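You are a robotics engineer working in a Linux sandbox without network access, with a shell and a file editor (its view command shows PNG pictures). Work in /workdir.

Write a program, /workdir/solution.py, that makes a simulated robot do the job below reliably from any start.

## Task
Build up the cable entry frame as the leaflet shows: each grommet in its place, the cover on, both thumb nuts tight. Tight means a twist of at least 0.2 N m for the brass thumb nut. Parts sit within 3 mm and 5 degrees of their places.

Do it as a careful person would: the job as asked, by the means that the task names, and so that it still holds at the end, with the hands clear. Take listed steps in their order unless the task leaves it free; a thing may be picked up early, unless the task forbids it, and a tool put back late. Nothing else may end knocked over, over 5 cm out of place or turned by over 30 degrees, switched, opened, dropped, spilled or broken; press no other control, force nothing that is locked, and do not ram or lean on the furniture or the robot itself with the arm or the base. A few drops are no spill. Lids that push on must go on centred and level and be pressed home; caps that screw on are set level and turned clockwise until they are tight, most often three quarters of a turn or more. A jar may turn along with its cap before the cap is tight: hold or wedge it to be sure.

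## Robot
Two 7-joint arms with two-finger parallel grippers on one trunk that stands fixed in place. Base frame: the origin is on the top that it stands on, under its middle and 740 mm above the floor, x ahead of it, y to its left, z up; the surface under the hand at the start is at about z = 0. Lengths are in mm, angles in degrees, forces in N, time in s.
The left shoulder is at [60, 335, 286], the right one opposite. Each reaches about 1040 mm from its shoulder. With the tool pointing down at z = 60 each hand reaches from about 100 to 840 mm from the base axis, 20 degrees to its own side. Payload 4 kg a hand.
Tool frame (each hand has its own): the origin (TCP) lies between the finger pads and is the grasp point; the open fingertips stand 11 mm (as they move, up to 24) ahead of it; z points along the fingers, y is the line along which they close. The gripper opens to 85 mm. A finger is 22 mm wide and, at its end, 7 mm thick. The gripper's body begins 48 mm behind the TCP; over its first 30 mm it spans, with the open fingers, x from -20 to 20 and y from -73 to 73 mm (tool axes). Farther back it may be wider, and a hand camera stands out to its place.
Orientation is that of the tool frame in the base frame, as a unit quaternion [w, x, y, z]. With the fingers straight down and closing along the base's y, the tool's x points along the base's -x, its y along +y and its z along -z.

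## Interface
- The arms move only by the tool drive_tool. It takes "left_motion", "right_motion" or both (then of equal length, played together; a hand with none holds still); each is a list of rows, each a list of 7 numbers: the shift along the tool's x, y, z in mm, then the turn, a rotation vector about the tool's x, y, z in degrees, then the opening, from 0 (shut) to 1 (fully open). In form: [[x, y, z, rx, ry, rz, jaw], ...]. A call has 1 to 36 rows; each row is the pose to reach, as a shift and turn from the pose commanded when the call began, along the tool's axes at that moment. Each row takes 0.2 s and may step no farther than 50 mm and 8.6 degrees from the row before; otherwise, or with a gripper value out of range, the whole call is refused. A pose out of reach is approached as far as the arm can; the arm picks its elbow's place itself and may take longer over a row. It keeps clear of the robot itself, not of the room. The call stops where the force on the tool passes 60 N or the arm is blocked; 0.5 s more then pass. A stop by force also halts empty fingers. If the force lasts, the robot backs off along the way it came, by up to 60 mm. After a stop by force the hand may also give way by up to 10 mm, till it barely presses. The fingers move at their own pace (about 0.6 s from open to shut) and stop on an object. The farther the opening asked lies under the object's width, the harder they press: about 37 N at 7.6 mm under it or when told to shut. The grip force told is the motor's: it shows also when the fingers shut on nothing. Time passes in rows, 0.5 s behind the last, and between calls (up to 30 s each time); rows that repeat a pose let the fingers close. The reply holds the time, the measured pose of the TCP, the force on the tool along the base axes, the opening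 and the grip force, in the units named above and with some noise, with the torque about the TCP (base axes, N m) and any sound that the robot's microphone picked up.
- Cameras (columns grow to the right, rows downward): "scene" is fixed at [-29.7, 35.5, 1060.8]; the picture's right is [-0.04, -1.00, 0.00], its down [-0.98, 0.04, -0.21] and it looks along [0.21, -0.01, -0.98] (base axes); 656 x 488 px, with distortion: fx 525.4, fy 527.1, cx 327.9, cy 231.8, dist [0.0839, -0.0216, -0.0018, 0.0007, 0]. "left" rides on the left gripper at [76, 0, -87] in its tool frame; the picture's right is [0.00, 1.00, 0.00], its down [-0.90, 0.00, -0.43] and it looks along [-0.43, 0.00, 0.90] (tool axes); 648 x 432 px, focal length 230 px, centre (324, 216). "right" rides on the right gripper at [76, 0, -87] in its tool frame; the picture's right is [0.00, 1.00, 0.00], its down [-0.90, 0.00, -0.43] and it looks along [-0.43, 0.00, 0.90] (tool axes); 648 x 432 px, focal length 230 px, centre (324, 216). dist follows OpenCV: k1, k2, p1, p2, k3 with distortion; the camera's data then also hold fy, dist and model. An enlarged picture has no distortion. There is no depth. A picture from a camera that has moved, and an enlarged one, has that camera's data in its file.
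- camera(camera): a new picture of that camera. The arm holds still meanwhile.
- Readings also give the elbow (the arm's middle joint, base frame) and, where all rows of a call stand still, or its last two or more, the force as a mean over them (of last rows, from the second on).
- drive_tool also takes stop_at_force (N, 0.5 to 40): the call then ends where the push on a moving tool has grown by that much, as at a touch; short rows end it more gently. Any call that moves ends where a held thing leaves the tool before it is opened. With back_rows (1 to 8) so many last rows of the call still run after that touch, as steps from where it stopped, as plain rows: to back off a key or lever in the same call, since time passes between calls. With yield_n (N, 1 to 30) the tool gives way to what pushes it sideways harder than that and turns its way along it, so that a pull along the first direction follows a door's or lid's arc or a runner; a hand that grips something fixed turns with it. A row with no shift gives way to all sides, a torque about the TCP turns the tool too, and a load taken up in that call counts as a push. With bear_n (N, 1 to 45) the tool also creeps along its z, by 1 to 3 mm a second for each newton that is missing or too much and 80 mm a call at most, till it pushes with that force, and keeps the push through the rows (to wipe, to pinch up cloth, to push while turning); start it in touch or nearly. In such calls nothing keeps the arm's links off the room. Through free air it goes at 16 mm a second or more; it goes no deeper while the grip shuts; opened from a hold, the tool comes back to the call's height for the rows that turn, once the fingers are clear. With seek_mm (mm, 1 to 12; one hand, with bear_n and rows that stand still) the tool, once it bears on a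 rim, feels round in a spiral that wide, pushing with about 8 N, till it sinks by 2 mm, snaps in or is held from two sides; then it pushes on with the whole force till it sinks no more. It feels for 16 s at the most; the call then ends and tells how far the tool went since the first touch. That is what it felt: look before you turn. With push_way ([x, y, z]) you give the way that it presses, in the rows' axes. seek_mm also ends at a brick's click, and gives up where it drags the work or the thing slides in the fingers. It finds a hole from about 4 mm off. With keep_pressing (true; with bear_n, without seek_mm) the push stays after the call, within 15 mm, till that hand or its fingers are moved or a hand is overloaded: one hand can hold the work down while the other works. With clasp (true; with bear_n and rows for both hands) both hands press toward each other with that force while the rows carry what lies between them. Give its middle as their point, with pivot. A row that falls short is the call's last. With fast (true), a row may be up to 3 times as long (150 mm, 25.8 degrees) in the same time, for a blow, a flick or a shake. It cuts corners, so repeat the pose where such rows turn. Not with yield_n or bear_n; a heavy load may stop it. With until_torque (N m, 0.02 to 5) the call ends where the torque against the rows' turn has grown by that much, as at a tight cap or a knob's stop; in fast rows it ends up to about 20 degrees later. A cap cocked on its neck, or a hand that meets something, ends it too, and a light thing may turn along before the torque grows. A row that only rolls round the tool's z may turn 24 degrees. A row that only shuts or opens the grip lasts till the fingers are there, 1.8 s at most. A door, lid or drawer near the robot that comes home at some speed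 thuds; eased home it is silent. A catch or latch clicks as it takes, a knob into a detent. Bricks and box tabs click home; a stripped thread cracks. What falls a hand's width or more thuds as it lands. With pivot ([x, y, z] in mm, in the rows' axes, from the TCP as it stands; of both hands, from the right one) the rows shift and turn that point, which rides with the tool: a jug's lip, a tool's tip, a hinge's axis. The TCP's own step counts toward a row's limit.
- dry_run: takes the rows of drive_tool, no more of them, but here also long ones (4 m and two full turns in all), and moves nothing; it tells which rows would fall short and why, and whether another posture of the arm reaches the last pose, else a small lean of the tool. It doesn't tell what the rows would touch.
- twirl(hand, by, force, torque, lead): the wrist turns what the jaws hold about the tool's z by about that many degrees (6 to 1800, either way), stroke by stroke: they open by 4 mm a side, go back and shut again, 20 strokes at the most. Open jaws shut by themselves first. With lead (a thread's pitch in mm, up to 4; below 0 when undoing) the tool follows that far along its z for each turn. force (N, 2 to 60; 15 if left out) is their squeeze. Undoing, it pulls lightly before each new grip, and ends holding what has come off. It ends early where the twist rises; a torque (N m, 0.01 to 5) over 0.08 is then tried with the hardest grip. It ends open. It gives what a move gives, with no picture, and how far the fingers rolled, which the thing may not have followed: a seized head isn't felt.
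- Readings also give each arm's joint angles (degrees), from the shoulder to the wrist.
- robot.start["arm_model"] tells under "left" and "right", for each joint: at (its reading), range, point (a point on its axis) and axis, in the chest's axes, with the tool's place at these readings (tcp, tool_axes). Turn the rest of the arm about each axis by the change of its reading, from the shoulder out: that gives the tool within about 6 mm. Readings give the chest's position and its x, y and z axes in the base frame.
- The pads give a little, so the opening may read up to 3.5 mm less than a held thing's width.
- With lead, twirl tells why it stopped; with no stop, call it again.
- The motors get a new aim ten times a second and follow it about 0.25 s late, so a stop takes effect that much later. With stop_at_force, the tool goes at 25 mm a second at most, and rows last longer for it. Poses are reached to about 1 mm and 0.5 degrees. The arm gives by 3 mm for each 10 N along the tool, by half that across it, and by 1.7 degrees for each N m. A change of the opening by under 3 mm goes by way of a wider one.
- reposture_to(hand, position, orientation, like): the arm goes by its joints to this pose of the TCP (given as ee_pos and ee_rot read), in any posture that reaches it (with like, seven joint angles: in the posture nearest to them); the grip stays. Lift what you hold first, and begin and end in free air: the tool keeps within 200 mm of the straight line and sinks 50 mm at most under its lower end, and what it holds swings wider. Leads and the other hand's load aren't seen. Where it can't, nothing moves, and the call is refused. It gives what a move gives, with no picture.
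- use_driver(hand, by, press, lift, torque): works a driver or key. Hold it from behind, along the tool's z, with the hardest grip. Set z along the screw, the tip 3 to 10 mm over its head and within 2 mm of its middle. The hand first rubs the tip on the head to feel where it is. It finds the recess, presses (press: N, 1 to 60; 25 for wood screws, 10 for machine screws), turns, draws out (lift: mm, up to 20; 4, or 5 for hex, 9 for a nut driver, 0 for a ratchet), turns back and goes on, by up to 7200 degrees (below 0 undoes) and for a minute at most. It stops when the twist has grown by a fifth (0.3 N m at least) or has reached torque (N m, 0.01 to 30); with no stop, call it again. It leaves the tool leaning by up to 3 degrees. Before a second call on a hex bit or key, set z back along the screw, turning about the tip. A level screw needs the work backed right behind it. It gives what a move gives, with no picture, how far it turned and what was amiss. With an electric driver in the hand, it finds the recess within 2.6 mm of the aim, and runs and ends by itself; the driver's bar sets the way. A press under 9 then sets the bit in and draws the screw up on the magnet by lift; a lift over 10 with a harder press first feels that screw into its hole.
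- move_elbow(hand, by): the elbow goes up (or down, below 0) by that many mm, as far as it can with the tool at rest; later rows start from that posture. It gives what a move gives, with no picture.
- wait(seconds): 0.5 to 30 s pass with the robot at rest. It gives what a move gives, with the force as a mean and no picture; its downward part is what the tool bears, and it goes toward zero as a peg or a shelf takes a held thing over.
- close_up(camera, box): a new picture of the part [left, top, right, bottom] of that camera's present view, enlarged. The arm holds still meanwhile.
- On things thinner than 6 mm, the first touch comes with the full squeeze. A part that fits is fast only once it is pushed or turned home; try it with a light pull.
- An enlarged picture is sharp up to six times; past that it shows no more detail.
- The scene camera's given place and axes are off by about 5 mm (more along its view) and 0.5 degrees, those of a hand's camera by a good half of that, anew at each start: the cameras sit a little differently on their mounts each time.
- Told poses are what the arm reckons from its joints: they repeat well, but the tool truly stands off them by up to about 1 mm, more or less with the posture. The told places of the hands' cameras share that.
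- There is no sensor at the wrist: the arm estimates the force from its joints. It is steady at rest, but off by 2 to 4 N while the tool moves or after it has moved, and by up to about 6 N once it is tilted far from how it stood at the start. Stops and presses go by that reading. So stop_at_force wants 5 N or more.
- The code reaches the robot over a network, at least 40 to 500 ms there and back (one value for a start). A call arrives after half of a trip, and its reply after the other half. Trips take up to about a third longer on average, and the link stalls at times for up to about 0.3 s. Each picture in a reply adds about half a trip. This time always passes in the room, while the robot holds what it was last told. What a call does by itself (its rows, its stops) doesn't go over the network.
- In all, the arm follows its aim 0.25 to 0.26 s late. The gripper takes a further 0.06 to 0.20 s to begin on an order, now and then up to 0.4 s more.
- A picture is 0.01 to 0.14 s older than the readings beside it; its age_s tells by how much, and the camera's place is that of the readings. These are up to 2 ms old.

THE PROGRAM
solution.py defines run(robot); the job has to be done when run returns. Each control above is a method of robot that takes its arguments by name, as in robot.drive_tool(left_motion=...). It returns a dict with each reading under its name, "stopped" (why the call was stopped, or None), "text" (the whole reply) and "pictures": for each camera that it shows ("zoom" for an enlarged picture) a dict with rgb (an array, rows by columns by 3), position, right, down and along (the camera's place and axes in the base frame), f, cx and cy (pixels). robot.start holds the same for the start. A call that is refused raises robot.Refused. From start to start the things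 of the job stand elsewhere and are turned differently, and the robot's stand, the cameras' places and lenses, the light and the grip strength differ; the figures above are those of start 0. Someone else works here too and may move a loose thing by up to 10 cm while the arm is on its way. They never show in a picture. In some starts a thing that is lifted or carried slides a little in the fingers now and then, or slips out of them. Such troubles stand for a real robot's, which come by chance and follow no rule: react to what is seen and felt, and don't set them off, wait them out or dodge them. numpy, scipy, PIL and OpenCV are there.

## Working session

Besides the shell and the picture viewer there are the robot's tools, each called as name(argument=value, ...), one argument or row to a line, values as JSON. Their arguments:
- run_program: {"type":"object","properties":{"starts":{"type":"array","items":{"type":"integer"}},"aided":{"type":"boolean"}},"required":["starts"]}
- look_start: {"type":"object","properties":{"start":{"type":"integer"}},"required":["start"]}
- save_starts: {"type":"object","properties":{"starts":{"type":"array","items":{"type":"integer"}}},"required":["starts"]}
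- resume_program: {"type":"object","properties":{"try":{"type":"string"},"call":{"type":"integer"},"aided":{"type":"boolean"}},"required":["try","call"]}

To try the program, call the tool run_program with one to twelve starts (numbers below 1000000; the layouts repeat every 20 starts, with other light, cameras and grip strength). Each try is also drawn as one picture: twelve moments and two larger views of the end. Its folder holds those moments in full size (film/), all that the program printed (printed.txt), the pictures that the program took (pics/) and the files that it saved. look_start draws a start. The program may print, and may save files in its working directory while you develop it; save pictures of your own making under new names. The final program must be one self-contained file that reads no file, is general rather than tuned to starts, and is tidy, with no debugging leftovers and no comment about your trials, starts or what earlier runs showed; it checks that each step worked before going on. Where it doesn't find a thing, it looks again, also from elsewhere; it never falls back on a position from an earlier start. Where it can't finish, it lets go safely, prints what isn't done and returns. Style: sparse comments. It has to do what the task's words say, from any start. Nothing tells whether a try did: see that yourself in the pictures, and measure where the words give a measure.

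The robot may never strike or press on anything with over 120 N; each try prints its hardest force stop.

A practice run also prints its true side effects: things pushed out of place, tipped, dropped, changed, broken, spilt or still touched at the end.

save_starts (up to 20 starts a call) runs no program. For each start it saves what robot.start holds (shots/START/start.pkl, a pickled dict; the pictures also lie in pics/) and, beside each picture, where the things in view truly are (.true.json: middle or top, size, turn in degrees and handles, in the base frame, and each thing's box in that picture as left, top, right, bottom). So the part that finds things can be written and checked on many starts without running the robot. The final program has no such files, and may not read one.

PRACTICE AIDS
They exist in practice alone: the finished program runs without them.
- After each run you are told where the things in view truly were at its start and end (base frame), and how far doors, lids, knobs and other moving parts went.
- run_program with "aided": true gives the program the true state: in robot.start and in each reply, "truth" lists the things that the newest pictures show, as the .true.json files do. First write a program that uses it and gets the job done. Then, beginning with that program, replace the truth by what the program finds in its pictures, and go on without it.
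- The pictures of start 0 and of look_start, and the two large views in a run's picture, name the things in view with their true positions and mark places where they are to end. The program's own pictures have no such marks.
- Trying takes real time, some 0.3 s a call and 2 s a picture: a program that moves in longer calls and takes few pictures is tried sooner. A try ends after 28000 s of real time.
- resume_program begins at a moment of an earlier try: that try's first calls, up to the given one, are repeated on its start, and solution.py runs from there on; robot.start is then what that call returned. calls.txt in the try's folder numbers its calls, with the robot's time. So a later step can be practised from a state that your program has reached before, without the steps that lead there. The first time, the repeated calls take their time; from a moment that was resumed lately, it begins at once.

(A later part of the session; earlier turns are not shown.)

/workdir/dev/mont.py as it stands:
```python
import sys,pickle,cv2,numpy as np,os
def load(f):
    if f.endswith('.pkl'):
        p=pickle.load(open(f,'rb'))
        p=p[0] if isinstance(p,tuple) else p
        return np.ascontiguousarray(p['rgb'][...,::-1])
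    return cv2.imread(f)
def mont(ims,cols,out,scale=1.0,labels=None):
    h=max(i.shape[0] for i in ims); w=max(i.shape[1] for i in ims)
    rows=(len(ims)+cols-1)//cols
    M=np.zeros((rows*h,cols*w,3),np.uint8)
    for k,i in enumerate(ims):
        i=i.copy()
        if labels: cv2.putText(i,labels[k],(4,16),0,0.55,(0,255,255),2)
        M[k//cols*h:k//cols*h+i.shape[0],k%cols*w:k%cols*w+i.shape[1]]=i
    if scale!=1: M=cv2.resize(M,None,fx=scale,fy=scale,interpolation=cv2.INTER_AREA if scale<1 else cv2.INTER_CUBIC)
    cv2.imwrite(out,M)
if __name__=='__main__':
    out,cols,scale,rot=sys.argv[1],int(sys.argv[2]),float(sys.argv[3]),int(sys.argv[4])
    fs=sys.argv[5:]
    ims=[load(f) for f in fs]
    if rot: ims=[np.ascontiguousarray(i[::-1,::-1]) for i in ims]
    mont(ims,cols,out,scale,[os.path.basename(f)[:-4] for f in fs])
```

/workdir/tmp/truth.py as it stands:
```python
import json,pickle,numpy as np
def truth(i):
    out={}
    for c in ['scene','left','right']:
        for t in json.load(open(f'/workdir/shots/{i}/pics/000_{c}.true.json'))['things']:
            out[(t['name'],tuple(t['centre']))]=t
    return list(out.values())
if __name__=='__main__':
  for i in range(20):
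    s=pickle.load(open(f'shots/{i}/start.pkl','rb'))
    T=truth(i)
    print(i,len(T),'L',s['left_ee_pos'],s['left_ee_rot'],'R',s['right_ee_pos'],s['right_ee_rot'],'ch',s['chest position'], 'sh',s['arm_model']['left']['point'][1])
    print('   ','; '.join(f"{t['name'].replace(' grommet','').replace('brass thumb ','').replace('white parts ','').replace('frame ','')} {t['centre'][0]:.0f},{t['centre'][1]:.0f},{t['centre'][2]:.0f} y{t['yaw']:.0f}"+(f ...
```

```bash
cd /workdir && cat src/60_job.py; cat dev/log.py dev/lib.py
```

```text
# ---------------------------------------------------------------- the job

STRIPS = ((300, 450, 150), (370, 400, 100), (240, 490, 170))
NUT_LANDING = 5.7


class Job:
    def __init__(self, robot):
        self.robot = robot
        self.arms = [Arm(robot, "left"), Arm(robot, "right")]
        self.scene = Scene(self.arms)
        self.active = self.load = None
        self.steps, self.doubts = [], []
        self.width, self.viewpoint, self.unsure = 0.0, 0, True

    # ------------------------------------------------------------ moving about

    def travel(self, arm, goal, jaw=None, then=None):
        """Takes a hand to a pose by a free way, if there is one and it can go on from there."""
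        if self.active and self.active is not arm:
            self.park(self.active)
        self.active = arm
        for way in itertools.islice(self.scene.ways(arm, goal, max(arm.opening, jaw or 0), self.load), 5):
            if arm.reaches(way if then is None else way + [then]):
                arm.check(arm.go(*way, jaw=jaw, step=30 if self.load else 45))
                return True
        return False

    def park(self, arm):
        places = [(x, arm.side * y, 330) for x, y in ((300, 520), (350, 450))]
        if not any(self.travel(arm, hand_pose(place, arm.side * 90), 85) for place in places):
            raise Trouble(f"the {arm.name} hand finds no way to its rest")
        self.active = None

    def regard(self, points, stands):
        """Pictures of the points, each from the next of the tool poses that an arm can take."""
        for stand in stands:
            for arm in sorted(self.arms, key=lambda a: self.scene.strain(a, stand) + (a is not self.active)):
                if np.isfinite(self.scene.strain(arm, stand)) and self.travel(arm, stand, 85):
                    yield arm.look(points)
                    break

    # ------------------------------------------------------------ looking round

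    def calibrate(self, arm):
        found = []
        for x in (300, 360, 240):
            self.travel(arm, hand_pose((x, arm.side * 450, 330), arm.side * 90))
            views = []
            for jaw in (34, 85):
                arm.go(jaw=jaw)
                views.insert(0, arm.look(apply(arm.tool, pads_shape(arm.opening).corners), 3))
            found.append(find_mount(views))
            if found[-1][0] > 0.7:
                break
        support, mount = best_of(found)
        arm.mount = mount if support > 0.5 else arm.mount

    def survey(self):
        """Looks over the whole bench and takes stock of all that lies on it."""
        scene, views = self.scene, []
        x, outer, inner = STRIPS[self.viewpoint % len(STRIPS)]
        first, second = sorted(self.arms, key=lambda a: a is not self.active)
        for arm, y in ((first, inner), (first, outer), (second, outer), (second, inner)):
            if self.travel(arm, hand_pose((x, arm.side * y, 330), arm.side * 90), 85):
                views += [arm.look(grid(165, 170, step=165) + (middle, arm.side * y, 0), 2) for middle in (165, 475)]
        bench = bare_bench(views) if views else np.zeros(1, bool)
        if not bench.any():
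            raise Trouble("the bench is not seen")
        far, field = cells_of(bench)[:, 0].max() - 35, edge_field(views, 9)
        scene.frame = scene.frame or next(iter(find_frame(views, field)), None)
        scene.leaflet = next(iter(find_leaflet(views, far)), scene.leaflet)
        if not scene.frame or not scene.leaflet:
            self.viewpoint += 1
            raise Trouble("the frame or the leaflet is not seen")
        scene.bench, scene.loose = bench, []
        scene.furniture = [scene.leaflet, Thing(WALL, at(max(far, scene.leaflet.corners[:, 0].max())))]
        scene.furniture += find_trays(views, field, scene.things())
        if not any(seat.shape is COVER for seat in scene.fitted):
            scene.loose += find_covers(views, field, scene.things())
        scene.loose += find_parts(views, bench, scene.things())

    def face_views(self):
        """Pictures of the face of the frame that should bear the mark."""
        frame = self.scene.frame
        stands = [hand_pose(apply(frame.pose, (0, -ahead, 160)), yaw_of(frame.pose) + 90 + turn)
                  for ahead, turn in ((35, 0), (35, 30), (35, -30), (5, 0), (5, 40), (5, -40))]
        return self.regard(apply(frame.pose, [(x, -10, z) for x in (-88, 88) for z in (20, 107)]), stands)

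    def find_mark(self):
        for _ in range(2):
            for view in itertools.islice(self.face_views(), 2):
                support, frame = refine([view], FRAME, self.scene.frame.pose, (2, 2, 1, 0.2, 0.2, 1),
                                        reaches=(3, 2, 1.2, 0.7, 0.5))
                if support > 0.45:
                    self.scene.frame = frame
                if shows_mark(view, self.scene.frame):
                    return
            self.scene.frame.pose = self.scene.frame.pose @ at(yaw=180)
        raise Trouble("the orange mark is not seen on the frame")

    def read_leaflet(self):
        leaflet = self.scene.leaflet
        stands = [hand_pose(apply(leaflet.pose, (x, y, 330)), yaw)
                  for x, y in ((-30, -270), (-30, -220), (40, -250)) for yaw in (90, -90)]
        for view in self.regard(apply(leaflet.pose @ SHEET, grid(85, 55, step=5) + DRAWN_CELLS.mean(axis=0)), stands):
            rows = read_drawing(view, leaflet)
            if rows:
                return rows
        raise Trouble("the leaflet cannot be read")

    def prepare(self):
        self.find_mark()
        rows = self.read_leaflet()
        print("The leaflet shows, from the mark on: bottom row", *rows[0], "- top row", *rows[1])
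        self.steps = [[Thing(GROMMET, at((c - 2) * PITCH, 0, FLOOR + (r + 0.5) * ROW), kind)
                       for c, kind in enumerate(row)] for r, row in enumerate(rows)]
        self.steps.append([Thing(COVER, at(z=POST_TOP + 6.5), "cover")])
        self.steps.append([Thing(NUT, at(x, 0, POST_TOP + 20.5), "nut") for x in (-STUD_X, STUD_X)])

    # ------------------------------------------------------------ taking a part

    def plan(self, part, seat, near=False):
        direct = self.scene.grasp(part, seat, self.active, True, near)
        if direct[0] < 12:
            return direct
        cost, grasp = self.scene.grasp(part, seat, self.active, False, near)
        return min(direct, (cost + 12, grasp), key=lambda p: p[0])

    def choose(self, seats):
        """The part to take next and its seat: sure parts first, then those that are easy to take."""
        def distrust(part):
            return 30 * sum(norm(part.place - place) < 15 for place in self.doubts) + 400 * max(0, 0.55 - part.support)

        options = [(distrust(part) + norm(part.place - self.active.aim[:3, 3]) / 300, part, seat)
                   for seat in seats for part in self.scene.loose if part.kind == seat.kind]
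        if not options or min(distrust(o[1]) for o in options) > 10 and self.viewpoint < len(STRIPS):
            self.viewpoint += 1
            raise Trouble("nothing is seen of: " + ", ".join(seat.kind for seat in seats))
        best = (np.inf, None, None)
        for cost, part, seat in sorted(options, key=lambda o: o[0]):
            if cost + 2 < best[0]:
                best = min(best, (cost + self.plan(part, seat)[0], part, seat), key=lambda b: b[0])
        if best[1] is None:
            self.viewpoint += 1
            raise Trouble("there is no room to take: " + ", ".join(seat.kind for seat in seats))
        return best[1:]

    def look_again(self, arm, part):
        view, others = arm.look(part.corners, 16), self.scene.things(but=part)
        where = (view, part.shape, part.place, part.place[2] - resting(part.shape, part.pose), others)
        support, seen = recognise(*where)
        if support < 0.8:
            support, seen = best_of([(support, seen), recognise(*where, leans=(12, 24))])
        if support < 0.52:
            self.doubts.append(part.place)
            raise Trouble(f"the {name_of(part)} is not where it was seen")
        part.pose, part.support = seen.pose, 1.0
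        for tray in others:
            if tray.shape is TRAY and tray.gap(part) < 12:
                support, seen = refine([view], TRAY, tray.pose, (2, 2, 0.3, 0.1, 0.1, 0.5), [part], (3, 2, 1.2, 0.7))
                tray.pose = seen.pose if support > 0.4 else tray.pose

    def close_in(self, part, seat):
        """Brings a hand over a part and returns the grasp that suits it as seen from there."""
        seen = False
        for _ in range(12):
            grasp = self.plan(part, seat, seen)[1]
            if not grasp:
                break
            arm, above = grasp.arm, at(z=HOVER) @ grasp.tool
            off = inv(arm.aim) @ above
            if seen and arm is self.active and norm(off[:3, 3]) < 12 and norm(turn_of(off)) < 20:
                if arm.reaches([above, grasp.tool]):
                    return grasp
            elif self.travel(arm, above, grasp.jaw, grasp.tool):
                self.look_again(arm, part)
                seen = True
                continue
            self.scene.failed.append((arm, grasp.tool))
        self.doubts.append(part.place)
        raise Trouble(f"no hand gets at the {name_of(part)}")

    def holds(self):
        return self.load is not None and self.width - 4.5 < self.active.opening < self.width + 3

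    def take(self, grasp, part):
        arm = grasp.arm
        arm.check(arm.go(at(z=HOVER - 10) @ grasp.tool, jaw=grasp.jaw))
        if not arm.go(grasp.tool, stop_at_force=10):
            self.scene.failed.append((arm, grasp.tool))
            arm.check(False)
        arm.go(jaw=grasp.width - 9)
        self.load, self.width = part.to(inv(arm.tool) @ part.pose), grasp.width
        if not self.holds():
            raise Trouble(f"the fingers missed the {name_of(part)}")
        self.scene.loose.remove(part)
        rise = max(HOVER, POST_TOP + 25 - part.place[2]) if part.gap(self.scene.frame) < 3 else HOVER
        arm.check(arm.go(at(z=rise) @ arm.aim, step=20))

    def measure_load(self, view):
        held = self.load.to(view.tool @ self.load.pose)
        support, seen = in_hand(view, held)
        if not self.holds():
            raise Trouble(f"the {name_of(held)} is no longer held")
        if support > 0.35:
            self.load = held.to(inv(view.tool) @ seen.pose)

    def release(self, rise=HOVER):
        arm, self.load = self.active, None
        arm.go(jaw=min(85, arm.opening + 9))
        arm.check(arm.go(at(z=rise) @ arm.aim, step=30))

    def put_down(self):
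        """Sets the load on a free spot, upright if the grip allows, so that it can be taken anew."""
        arm, seat = self.active, next(s for step in self.steps for s in step if s.shape is self.load.shape)
        self.measure_load(arm.look(apply(arm.tool @ self.load.pose, self.load.shape.corners), 14))
        for tool in itertools.islice(self.scene.set_downs(arm, self.load, seat), 10):
            if self.travel(arm, at(z=25) @ tool, then=tool):
                arm.go(at(z=-3) @ tool, stop_at_force=8)
                if self.holds() and arm.tool[2, 3] - tool[2, 3] > 3:
                    self.measure_load(arm.look(apply(arm.tool @ self.load.pose, self.load.shape.corners), 14))
                part = self.load.to(arm.tool @ self.load.pose)
                if self.holds() and part.corners[:, 2].min() > 4:
                    continue
                self.scene.loose.append(part)
                return self.release()
        raise Trouble(f"there is no free spot for the {name_of(self.load)}")

    # ------------------------------------------------------------ fitting a part

    def measure_frame(self, view, screens):
        scene = self.scene
        support, frame = refine([view], FRAME, scene.frame.pose, (1.2, 1.2, 0.6, 0.1, 0.1, 0.15),
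                                screens + [scene.on_frame(seat) for seat in scene.fitted])
        scene.frame = frame if support > 0.4 else scene.frame

    def insert(self, seat):
        """Lowers the load into its seat; tells whether it got there."""
        arm, scene, shape = self.active, self.scene, seat.shape
        entry = (POST_TOP if shape is GROMMET else STUD_TOP) + shape.high[2] - seat.place[2]
        landing = NUT_LANDING if shape is NUT else 0.0
        aside = 30 * scene.frame.pose[:3, 1] * (shape is COVER)
        for push in (12, 18, 25):
            tools = scene.seatings(arm, self.load, seat, self.width)
            if not any(self.travel(arm, pose(aside + (entry + 25) * UP) @ T, then=T) for T in tools):
                return False
            near = apply(scene.frame.pose, grid(30, 10, 20, 10) + (seat.place[0], 0, seat.place[2] + entry - 20))
            view = arm.look(np.r_[apply(arm.tool @ self.load.pose, shape.corners), near], 6)
            self.measure_load(view)
            self.measure_frame(view, [self.load.to(view.tool @ self.load.pose)])
            tools = scene.seatings(arm, self.load, seat, self.width)
            tools = [T for T in tools if norm(turn_of(inv(arm.aim) @ T)) < 25]
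            if not tools:
                return False
            arm.check(arm.go(at(z=entry + 12) @ tools[0], step=30))
            arm.check(arm.settle(at(z=entry + 3) @ tools[0]))
            arm.go(at(z=landing - 3) @ tools[0], stop_at_force=8 if shape is NUT else push)
            arm.check(self.holds())
            short = (arm.tool @ self.load.pose)[2, 3] - scene.on_frame(seat).place[2] - landing
            if short < 2.5 and self.start_thread() if shape is NUT else short < 1.3:
                return True
            arm.check(arm.go(at(z=tools[0][2, 3] + entry + 15 - arm.aim[2, 3]) @ arm.aim, step=20))
        return False

    def start_thread(self):
        """Turns the held nut onto its stud and tries it with a light pull."""
        arm = self.active
        centre, start = (arm.tool @ self.load.pose)[:3, 3], arm.tool
        turns = np.linspace(0, 2 * NUT_START, 33)
        arm.follow([at(*centre - (1.2 + turn / 360) * UP, -turn) @ pose(-centre) @ start for turn in turns])
        low = arm.tool
        arm.go(at(z=4) @ low)
        fast = arm.tool[2, 3] - low[2, 3] < 2 and arm.force[2] < -3
        arm.check(self.holds())
        if fast:
            arm.go(low)
        return fast

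    def tighten(self, seat):
        """Runs the nut down its stud until the twist rises twice at the same spot."""
        arm, target = self.active, self.scene.on_frame(seat).place
        grip = target[2] + tip_depth(25) - 2.5
        arm.go(jaw=36)
        self.load = None
        arm.settle(hand_pose([*target[:2], grip + NUT_LANDING - 0.7], heading(arm.aim)[0]), 0.5)
        for _ in range(10):
            down = arm.tool[2, 3] < grip - 1.5
            reply = self.robot.twirl(hand=arm.name, by=90 if down or arm.stopped else 720, force=15,
                                     torque=0.25 if down else 0.35, lead=1.0)
            arm.read(reply)
            arm.aim, arm.jaw = arm.tool, arm.opening
            if "twist" in (arm.stopped or "") and reply["fingers rolled"] < 20:
                return True
        return False

    def height_in_seat(self, seat):
        """How far above its seat a picture shows the part, or None if it does not show it."""
        arm, target = self.active, self.scene.on_frame(seat)
        view = arm.look(np.r_[target.corners, target.corners + 20 * UP], 14)
        self.measure_frame(view, [target])
        target, screens = self.scene.on_frame(seat), self.scene.things()
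        rises = np.outer(np.arange(-2, 50, 0.5), UP)
        starts = [target.pose, *search(view, seat.shape, [target.pose], rises, 0.6, view.screens(screens, target.corners))]
        support, seen = best_of(refine([view], seat.shape, T, (0.4, 0.4, 2, 0.7, 0.7, 0.3), screens, (1.2, 0.7, 0.5))
                                for T in starts)
        return seen.place[2] - target.place[2] if support > 0.5 else None

    def fit_next(self, seats):
        part, seat = self.choose(seats)
        grasp = self.close_in(part, seat)
        self.take(grasp, part)
        if not (grasp.direct and self.insert(seat)):
            return self.put_down()
        if seat.shape is NUT and not self.tighten(seat):
            raise Trouble("the nut does not come tight")
        self.release(max(HOVER, STUD_TOP - seat.place[2] + 10))
        height = self.height_in_seat(seat) or 0.0
        if height > 2:
            self.scene.loose.append(part.to(at(z=height) @ self.scene.on_frame(seat).pose))
        else:
            self.scene.fitted.append(seat)

    # ------------------------------------------------------------ the whole of it

    def clear_hand(self):
        if self.holds():
            self.put_down()
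        elif self.active and self.active.tool[2, 3] < 250:
            self.release(HOVER + 20)
        self.load = None

    def open_seats(self):
        return [left for step in self.steps if (left := [seat for seat in step if seat not in self.scene.fitted])]

    def work(self):
        for arm in self.arms:
            self.calibrate(arm)
        setbacks = 0
        for _ in range(60):
            try:
                if self.unsure:
                    self.clear_hand()
                    self.survey()
                    self.unsure = False
                if not self.steps:
                    self.prepare()
                if not self.open_seats():
                    return
                self.fit_next(self.open_seats()[0])
            except (Trouble, self.robot.Refused) as trouble:
                print("Looking again:", trouble)
                self.unsure, setbacks = True, setbacks + 1
                if setbacks > 12:
                    return

    def finish(self):
        try:
            self.clear_hand()
            if self.active:
                self.park(self.active)
        except (Trouble, self.robot.Refused) as trouble:
            print("The hands are not clear:", trouble)
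        missing = [name_of(seat) for step in self.open_seats() for seat in step]
        if not self.steps:
            print("Not done: nothing is fitted.")
        elif missing:
            print("Not done, still to be fitted:", ", ".join(missing))
        else:
            print("Done: all grommets are in place, the cover is on and both nuts are tight.")


def name_of(part):
    return part.kind + " grommet" * (part.shape is GROMMET)


def run(robot):
    job = Job(robot)
    try:
        job.work()
    except (Trouble, robot.Refused) as trouble:
        print("Giving up:", trouble)
    job.finish()

import pickle as _pk, time as _time, traceback as _tb
np.set_printoptions(precision=1, suppress=True, linewidth=250)
_LOG = open('log.txt', 'w'); _META = []; _J = {}
def _log(*a):
    print('%6.1f %5.0f' % (_J.get('t', 0), _time.process_time()), *a, file=_LOG, flush=True)
def _d(x):
    if isinstance(x, Thing): return f'<{x.kind} {x.place} yaw{yaw_of(x.pose):.1f} z{np.round(x.pose[2, :3], 2).tolist()} s{x.support:.2f}>'
    if isinstance(x, Grasp): return f'<grasp {x.arm.name} {_d(x.tool)} w{x.width:.0f} j{x.jaw:.0f} direct={x.direct}>'
    if isinstance(x, Arm): return x.name
    if isinstance(x, View): return f'view{x.number}'
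    if isinstance(x, np.ndarray) and x.shape == (4, 4): return f'[{x[:3, 3]} h{heading(x)[0]:.1f} {heading(x)[1][:2]}]'
    if isinstance(x, (tuple, list)): return '(' + ', '.join(map(_d, x)) + ')'
    if isinstance(x, float): return '%.2f' % x
    return str(x)[:80]
def _wrap(owner, name, before=False, after=None):
    f = getattr(owner, name) if owner else globals()[name]
    def g(*a, **k):
        if before: _log('>', name, _d(list(a[1:] if owner else a)))
        r = f(*a, **k)
        if after: _log('  =', name, after(r, *a))
        return r
    setattr(owner, name, g) if owner else globals().__setitem__(name, g)
def _read(self, reply, f=Arm.read):
    f(self, reply); _J['t'] = reply['time_s']
Arm.read = _read
def _look(self, *a, f=Arm.look, **k):
    v = f(self, *a, **k); v.number = len(_META)
    job = _J['job']
    _META.append(dict(png=cv2.imencode('.png', v.rgb)[1], f=v.f, cx=v.centre[0] + .5, cy=v.centre[1] + .5, tool=v.tool, mount=v.mount, opening=v.opening, arm=self.name,
                      load=None if job.load is None else (job.load.kind, job.load.pose), frame=job.scene.frame and job.scene.frame.pose, fitted=[(s.kind, s.pose) for s in job.scene.fitted]))
    _pk.dump(_META[-1], open(f'v{v.number:03d}.pk', 'wb')); _META[-1] = None
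    _log('  look', v.number, self.name, 'f%.0f' % v.f)
    return v
Arm.look = _look
_wrap(Arm, 'follow', after=lambda r, a, poses: f"{a.name} {len(poses)} {_d(a.tool)} err{a.tool[:3, 3] - poses[-1][:3, 3]} F{a.force} o{a.opening} q7 {a.wrist} {'' if r else 'FAILED'} {a.stopped or ''} {a.reply.get('sound', '')}")
def _reaches(self, goals, f=Arm.reaches):
    dry = self.robot.dry_run; texts = []
    class R:
        Refused = self.robot.Refused
        def dry_run(_, **k):
            try: r = dry(**k)
            except Exception as e: texts.append('REFUSED ' + str(e)); raise
            texts.append(r['text']); return r
    robot, self.robot = self.robot, R()
    try: r = f(self, goals)
    finally: self.robot = robot
    if not r: _log('  UNREACHED', self.name, _d(goals), texts)
    return r
Arm.reaches = _reaches
for _n in ('take', 'insert', 'put_down', 'tighten', 'survey', 'park', 'release', 'clear_hand'): _wrap(Job, _n, True)
_wrap(Job, 'survey', after=lambda r, j: '\n      '.join(map(_d, [j.scene.frame, *j.scene.furniture, *j.scene.loose])))
_wrap(Job, 'choose', after=lambda r, *a: _d(r))
_wrap(Job, 'plan', after=lambda r, *a: _d(r))
_wrap(Job, 'insert', after=lambda r, *a: r)
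_wrap(Job, 'start_thread', after=lambda r, *a: r)
_wrap(Job, 'tighten', after=lambda r, *a: r)
_wrap(Job, 'height_in_seat', after=lambda r, *a: _d(r))
_wrap(Job, 'look_again', after=lambda r, j, a, p: _d(p))
_wrap(Job, 'measure_load', after=lambda r, j, v: f'{j.load.place} lean {np.round(j.load.pose[:2, 2] * 57.3, 1)}')
_wrap(Job, 'measure_frame', after=lambda r, j, *a: _d(j.scene.frame))
_wrap(None, 'in_hand', after=lambda r, *a: '%.2f' % r[0])
_wrap(None, 'find_mount', after=lambda r, *a: '%.2f' % r[0])
_wrap(None, 'shows_mark', after=lambda r, *a: r)
def _refine(views, shape, *a, f=refine, **k):
    r = f(views, shape, *a, **k)
    if shape is FRAME: _log('    frame fit %.2f' % r[0], _d(r[1]))
    return r
refine = _refine
def _recognise(view, *a, f=recognise, **k):
    r = f(view, *a, **k)
    if view.tool[2, 3] < 250: _log('    recognise', _d(r))
    return r
recognise = _recognise
def _init(self, robot, f=Job.__init__):
    f(self, robot); _J['job'] = self
    tw = robot.twirl
    def twirl(**k):
        r = tw(**k); h = k['hand']
        _J['t'] = r['time_s']; _log('  twirl', k['by'], k['torque'], r[h + '_ee_pos'], r['fingers rolled'], r['strokes'], r['stopped'], r.get('sound', ''))
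        return r
    try: robot.twirl = twirl
    except Exception as e: _log('no twirl log', e)
Job.__init__ = _init
_print = print
def print(*a, **k):
    _print(*a, **k)
    if 'file' not in k: _log('PRINT', *a)
_run = run
def run(robot):
    _run(robot)
    job = _J['job']
    if DEV_FINAL and job.steps:
        next(job.face_views()); job.park(job.active)
    _print('t %.0f cpu %.0f looks %d' % (_J['t'], _time.process_time(), len(_META)))
DEV_FINAL = True
import glob,pickle,os,json
for _f in sorted(glob.glob('/workdir/src/*.py')):
    exec(compile(open(_f).read(),_f,'exec'))
np.set_printoptions(precision=2,suppress=True,linewidth=200)
import sys; sys.path.insert(0,'/workdir/dev')
from mont import mont
M0=np.eye(4); M0[:3,:3]=np.c_[[0,1,0],[-0.9028,0,-0.43],[-0.43,0,0.9028]]; M0[:3,:3]=Rotation.from_matrix(M0[:3,:3]).as_matrix(); M0[:3,3]=[76.3,0,-86.8]
def oldview(f,h,mount=None):
    p,s=pickle.load(open(f,'rb'))
    C=Rotation.from_matrix(np.c_[p['right'],p['down'],p['along']]).as_matrix()
    T=np.eye(4); T[:3,:3]=C@M0[:3,:3].T; T[:3,3]=s[h+'_ee_pos']
    v=View(p,T,M0 if mount is None else mount,s[h+'_opening']); v.name=os.path.basename(f)[:-4]
    return v
def draw(view,items,scale=1,rot=True,col=(0,255,0)):
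    im=np.ascontiguousarray(view.rgb[...,::-1])
    im=cv2.resize(im,None,fx=scale,fy=scale,interpolation=cv2.INTER_CUBIC)
    for shape,local,screens in items:
        i,uv,n,size,sc=outline(view,shape,local,screens)
        for u in uv: cv2.circle(im,tuple(np.round(((u+.5)*scale-.5)*16).astype(int).tolist()),14,col,-1,cv2.LINE_AA,4)
    return np.ascontiguousarray(im[::-1,::-1]) if rot else im
def fitdims(terms,x0,spread,reaches):
    """like fit but shapes may change with x"""
    x0=np.array(x0,float);x=x0.copy();spread=np.array(spread,float)
    for reach in reaches:
        found=[]
        for view,shape,local,screens in terms(x):
            i,uv,n,size,scale=outline(view,shape,local,screens)
            if len(i)==0: found.append((shape.index[i],shape.share[i],uv,n,size,size,size+1)); continue
            off,st=nearest_edges(view,uv,n,max(2,reach*np.median(scale)))
            found.append((shape.index[i],shape.share[i],uv+off[:,None]*n,n,size,np.clip((st-.012)/.03,0,1),scale))
        size,trust,scale=(np.concatenate([f[k] for f in found]) for k in(4,5,6))
        def misfit(y):
            o=[]
            for (view,shape,local,_),f in zip(terms(y),found):
                e=shape.edges[f[0]];p=e[:,0]+(e[:,1]-e[:,0])*f[1][:,None]
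                o.append(((view.pixels(apply(local,p))-f[2])*f[3]).sum(1))
            return np.concatenate(o)/scale
        err=misfit(x);J=np.stack([(misfit(x+.01*e)-err)/.01 for e in np.eye(len(x))],1)
        width=np.maximum(.35*reach,.6/scale);step=np.zeros(len(x))
        for _ in range(6):
            w=size*trust/(1+((err+J@step)/width)**2)**2/(3*width)**2
            H=J.T@(J*w[:,None])+np.diag(spread**-2)
            step=-np.linalg.solve(H,J.T@(w*err)+(x-x0)/spread**2)
        x=x+step
        sup=(size*np.minimum(1,3*trust)*(np.abs(err+J@step)<np.maximum(.3,1/scale))).sum()/size.sum()
    return x,sup,np.sqrt(np.diag(np.linalg.inv(H)))
def ldv(f,mount=None):
    p=pickle.load(open(f,'rb'))
    v=View(p,p['tool'],p['mount'] if mount is None else mount,p['opening']); v.name=os.path.basename(f)[:-4]
    return v
sys.path.insert(0,'/workdir/tmp')
from truth import truth
def rdir(i): return f'/workdir/runs/{"010" if i<10 else "011"}_start{i}'
POSES=('left_out','left_in','right_in','right_out')
def sviews(i,kinds=('0','1')): return [ldv(f'{rdir(i)}/{p}_{k}.pkl') for p in POSES for k in kinds]
def ortho(views,res=2.0,z=0,xr=(-100,760),yr=(-760,760)):
    X,Y=np.meshgrid(np.arange(xr[1],xr[0],-res),np.arange(yr[1],yr[0],-res),indexing='ij')
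    P=np.stack([X,Y,np.full_like(X,z)],-1)
    out=np.zeros(P.shape,np.uint8);best=np.full(X.shape,1e9)
    for v in views:
        uv=v.project(P);ok=v.inside(uv,0)
        d=norm(P-v.on_level(np.array([324,216.]),z))+(2000 if v.f<240 else 0)
        if v.f<240: ok&=uv[...,1]<255
        ok&=d<best
        out[ok]=sample(v.rgb,uv)[ok];best[ok]=d[ok]
    return np.ascontiguousarray(out[...,::-1])
def lv(run,n):
    d=glob.glob(f'/workdir/runs/{run}')[0]; p=pickle.load(open(f'{d}/v{n:03d}.pk','rb')); p['rgb']=cv2.imdecode(p['png'],1)
    v=View(p,p['tool'],p['mount'],p['opening']); v.name=f'{run}/{n}'; v.meta=p
    return v
SH={'nut':NUT,'cover':COVER}
def show(run,ns,cols=3,out='tmp/a.png'):
    ims=[]
    for n in ns:
        im=np.ascontiguousarray(lv(run,n).rgb[::-1,::-1,::-1]); cv2.putText(im,str(n),(5,20),0,.7,(0,255,255),2); ims.append(im)
    mont(ims,cols,out)
```

```bash
cd /workdir && ls runs/ | tail -8; ls runs/012_start0 | grep -v '^v' ; wc runs/012_start*/log.txt; grep -n "cover\|nut\|twirl\|start_thread\|height_in_seat" runs/012_start0/log.txt | cut -c1-220 | tail -70
```

```text
011_start16
011_start17
011_start18
011_start19
012_start0
012_start12
012_start3
012_start7
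calls.txt
film
film.png
log.txt
pics
printed.txt
solution.py
   676  10810  63220 runs/012_start0/log.txt
   447   6439  37598 runs/012_start12/log.txt
   560   8750  51391 runs/012_start3/log.txt
   433   6231  36352 runs/012_start7/log.txt
  2116  32230 188561 total
40:      <cover [569.8 320.8   6.8] yaw163.1 z[0.0, -0.02, 1.0] s1.00>
41:      <nut [402.7  46.3   7.2] yaw-0.1 z[-0.0, 0.01, 1.0] s0.72>
42:      <nut [ 261.6 -142.4   11.1] yaw0.2 z[-0.01, 0.01, 1.0] s0.69>
121: 116.4    31   = height_in_seat 0.27
154: 141.9    32   = height_in_seat -0.27
187:      <cover [570.4 321.1   6.4] yaw163.1 z[0.0, -0.02, 1.0] s1.00>
188:      <nut [402.8  46.5   7.2] yaw-0.1 z[-0.0, 0.01, 1.0] s0.71>
191:      <nut [ 261.9 -143.1   11.1] yaw0.0 z[-0.01, -0.01, 1.0] s0.67>
232: 215.7    59   = height_in_seat 0.40
263: 239.3    61   = height_in_seat 0.41
298: 265.9    62   = height_in_seat 0.69
339: 296.5    64   = height_in_seat 0.11
371: 320.2    65   = height_in_seat 0.88
404: 356.7    67   = height_in_seat 1.09
435: 379.9    68   = height_in_seat 0.46
466: 404.1    69   = height_in_seat 0.56
468: 404.1    70   = choose (<cover [570.4 321.1   6.4] yaw163.1 z[0.0, -0.02, 1.0] s1.00>, <cover [ 0.  0. 85.] yaw0.0 z[0.0, 0.0, 1.0] s1.00>)
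473: 410.9    72   = look_again <cover [569.1 321.6   7.7] yaw163.1 z[-0.01, -0.0, 1.0] s1.00>
478: 415.1    73   = look_again <cover [569.8 321.3   7.6] yaw163.1 z[-0.01, -0.0, 1.0] s1.00>
480: 415.1    73 > take (<grasp left [[531.3 333.   26.2] h163.1 [-0.1  0.8]] w20 j34 direct=True>, <cover [569.8 321.3   7.6] yaw163.1 z[-0.01, -0.0, 1.0] s1.00>)
485: 422.6    73 > insert (<cover [ 0.  0. 85.] yaw0.0 z[0.0, 0.0, 1.0] s1.00>)
536: 465.9    74   = choose (<cover [228.2  51.9   6.2] yaw90.6 z[-0.01, -0.0, 1.0] s1.00>, <cover [ 0.  0. 85.] yaw0.0 z[0.0, 0.0, 1.0] s1.00>)
541: 467.8    76   = look_again <cover [227.9  50.2   7.5] yaw90.6 z[-0.01, 0.0, 1.0] s1.00>
543: 467.8    76 > take (<grasp left [[227.9  50.4  26.7] h90.6 [0.1 0.5]] w20 j34 direct=True>, <cover [227.9  50.2   7.5] yaw90.6 z[-0.01, 0.0, 1.0] s1.00>)
548: 475.4    76 > insert (<cover [ 0.  0. 85.] yaw0.0 z[0.0, 0.0, 1.0] s1.00>)
565: 485.6    76   = height_in_seat 1.43
567: 485.6    76   = choose (<nut [402.8  46.5   7.2] yaw-0.1 z[-0.0, 0.01, 1.0] s0.71>, <nut [-75.   0.  99.] yaw0.0 z[0.0, 0.0, 1.0] s1.00>)
572: 488.9    77   = look_again <nut [402.9  47.    7.1] yaw-0.5 z[0.01, -0.01, 1.0] s1.00>
574: 488.9    77 > take (<grasp left [[402.7  47.1  28.5] h90.0 [-0.4  0.3]] w25 j39 direct=True>, <nut [402.9  47.    7.1] yaw-0.5 z[0.01, -0.01, 1.0] s1.00>)
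579: 495.9    77 > insert (<nut [-75.   0.  99.] yaw0.0 z[0.0, 0.0, 1.0] s1.00>)
595: 519.9    78   = start_thread True
597: 519.9    78 > tighten (<nut [-75.   0.  99.] yaw0.0 z[0.0, 0.0, 1.0] s1.00>)
601: 583.1    78   twirl 720 0.35 [310.3, 164.3, 123.4] 720.0 6 None 
602: 642.0    78   twirl 720 0.35 [310.3, 164.3, 122.1] 720.0 6 None 
603: 693.8    78   twirl 720 0.35 [310.4, 164.2, 121.3] 483.0 6 the twist at the wrist rose to the torque asked for 
604: 702.6    78   twirl 90 0.35 [310.6, 163.7, 121.3] 90.0 2 None 
605: 716.0    78   twirl 720 0.35 [310.3, 163.9, 121.4] 29.0 2 the twist at the wrist rose to the torque asked for 
606: 734.1    78   twirl 90 0.35 [310.2, 164.2, 121.3] 1.0 2 the twist at the wrist rose to the torque asked for 
614: 736.8    78   = height_in_seat 0.11
616: 736.8    78   = choose (<nut [ 261.9 -143.1   11.1] yaw0.0 z[-0.01, -0.01, 1.0] s0.67>, <nut [75.  0. 99.] yaw0.0 z[0.0, 0.0, 1.0] s1.00>)
621: 741.1    79   = look_again <nut [ 262.5 -142.9   10.6] yaw0.1 z[-0.1, -0.0, 0.99] s1.00>
623: 741.1    79 > take (<grasp left [[ 265.1 -142.8   36.9] h-0.0 [-0.1  5.8]] w25 j39 direct=True>, <nut [ 262.5 -142.9   10.6] yaw0.1 z[-0.1, -0.0, 0.99] s1.00>)
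628: 748.2    79 > insert (<nut [75.  0. 99.] yaw0.0 z[0.0, 0.0, 1.0] s1.00>)
645: 775.1    79   = start_thread True
647: 775.1    79 > tighten (<nut [75.  0. 99.] yaw0.0 z[0.0, 0.0, 1.0] s1.00>)
651: 837.2    80   twirl 720 0.35 [310.0, 14.4, 124.9] 720.0 5 None 
652: 895.5    80   twirl 720 0.35 [310.8, 14.1, 124.2] 720.0 5 None 
653: 971.2    80   twirl 720 0.35 [310.4, 14.8, 123.5] 564.0 8 the twist at the wrist rose to the torque asked for 
654: 984.5    80   twirl 90 0.35 [310.2, 14.7, 123.5] 31.0 2 the twist at the wrist rose to the torque asked for 
655: 993.4    80   twirl 90 0.35 [310.1, 14.0, 123.5] 90.0 2 None 
656:1026.8    80   twirl 720 0.35 [309.6, 14.0, 123.8] 59.0 4 the twist at the wrist rose to the torque asked for 
657:1038.3    80   twirl 90 0.35 [309.7, 13.8, 123.6] 1.0 2 the twist at the wrist rose to the torque asked for 
665:1040.8    80   = height_in_seat 0.43
672:1048.4    80 PRINT Done: all grommets are in place, the cover is on and both nuts are tight.
```

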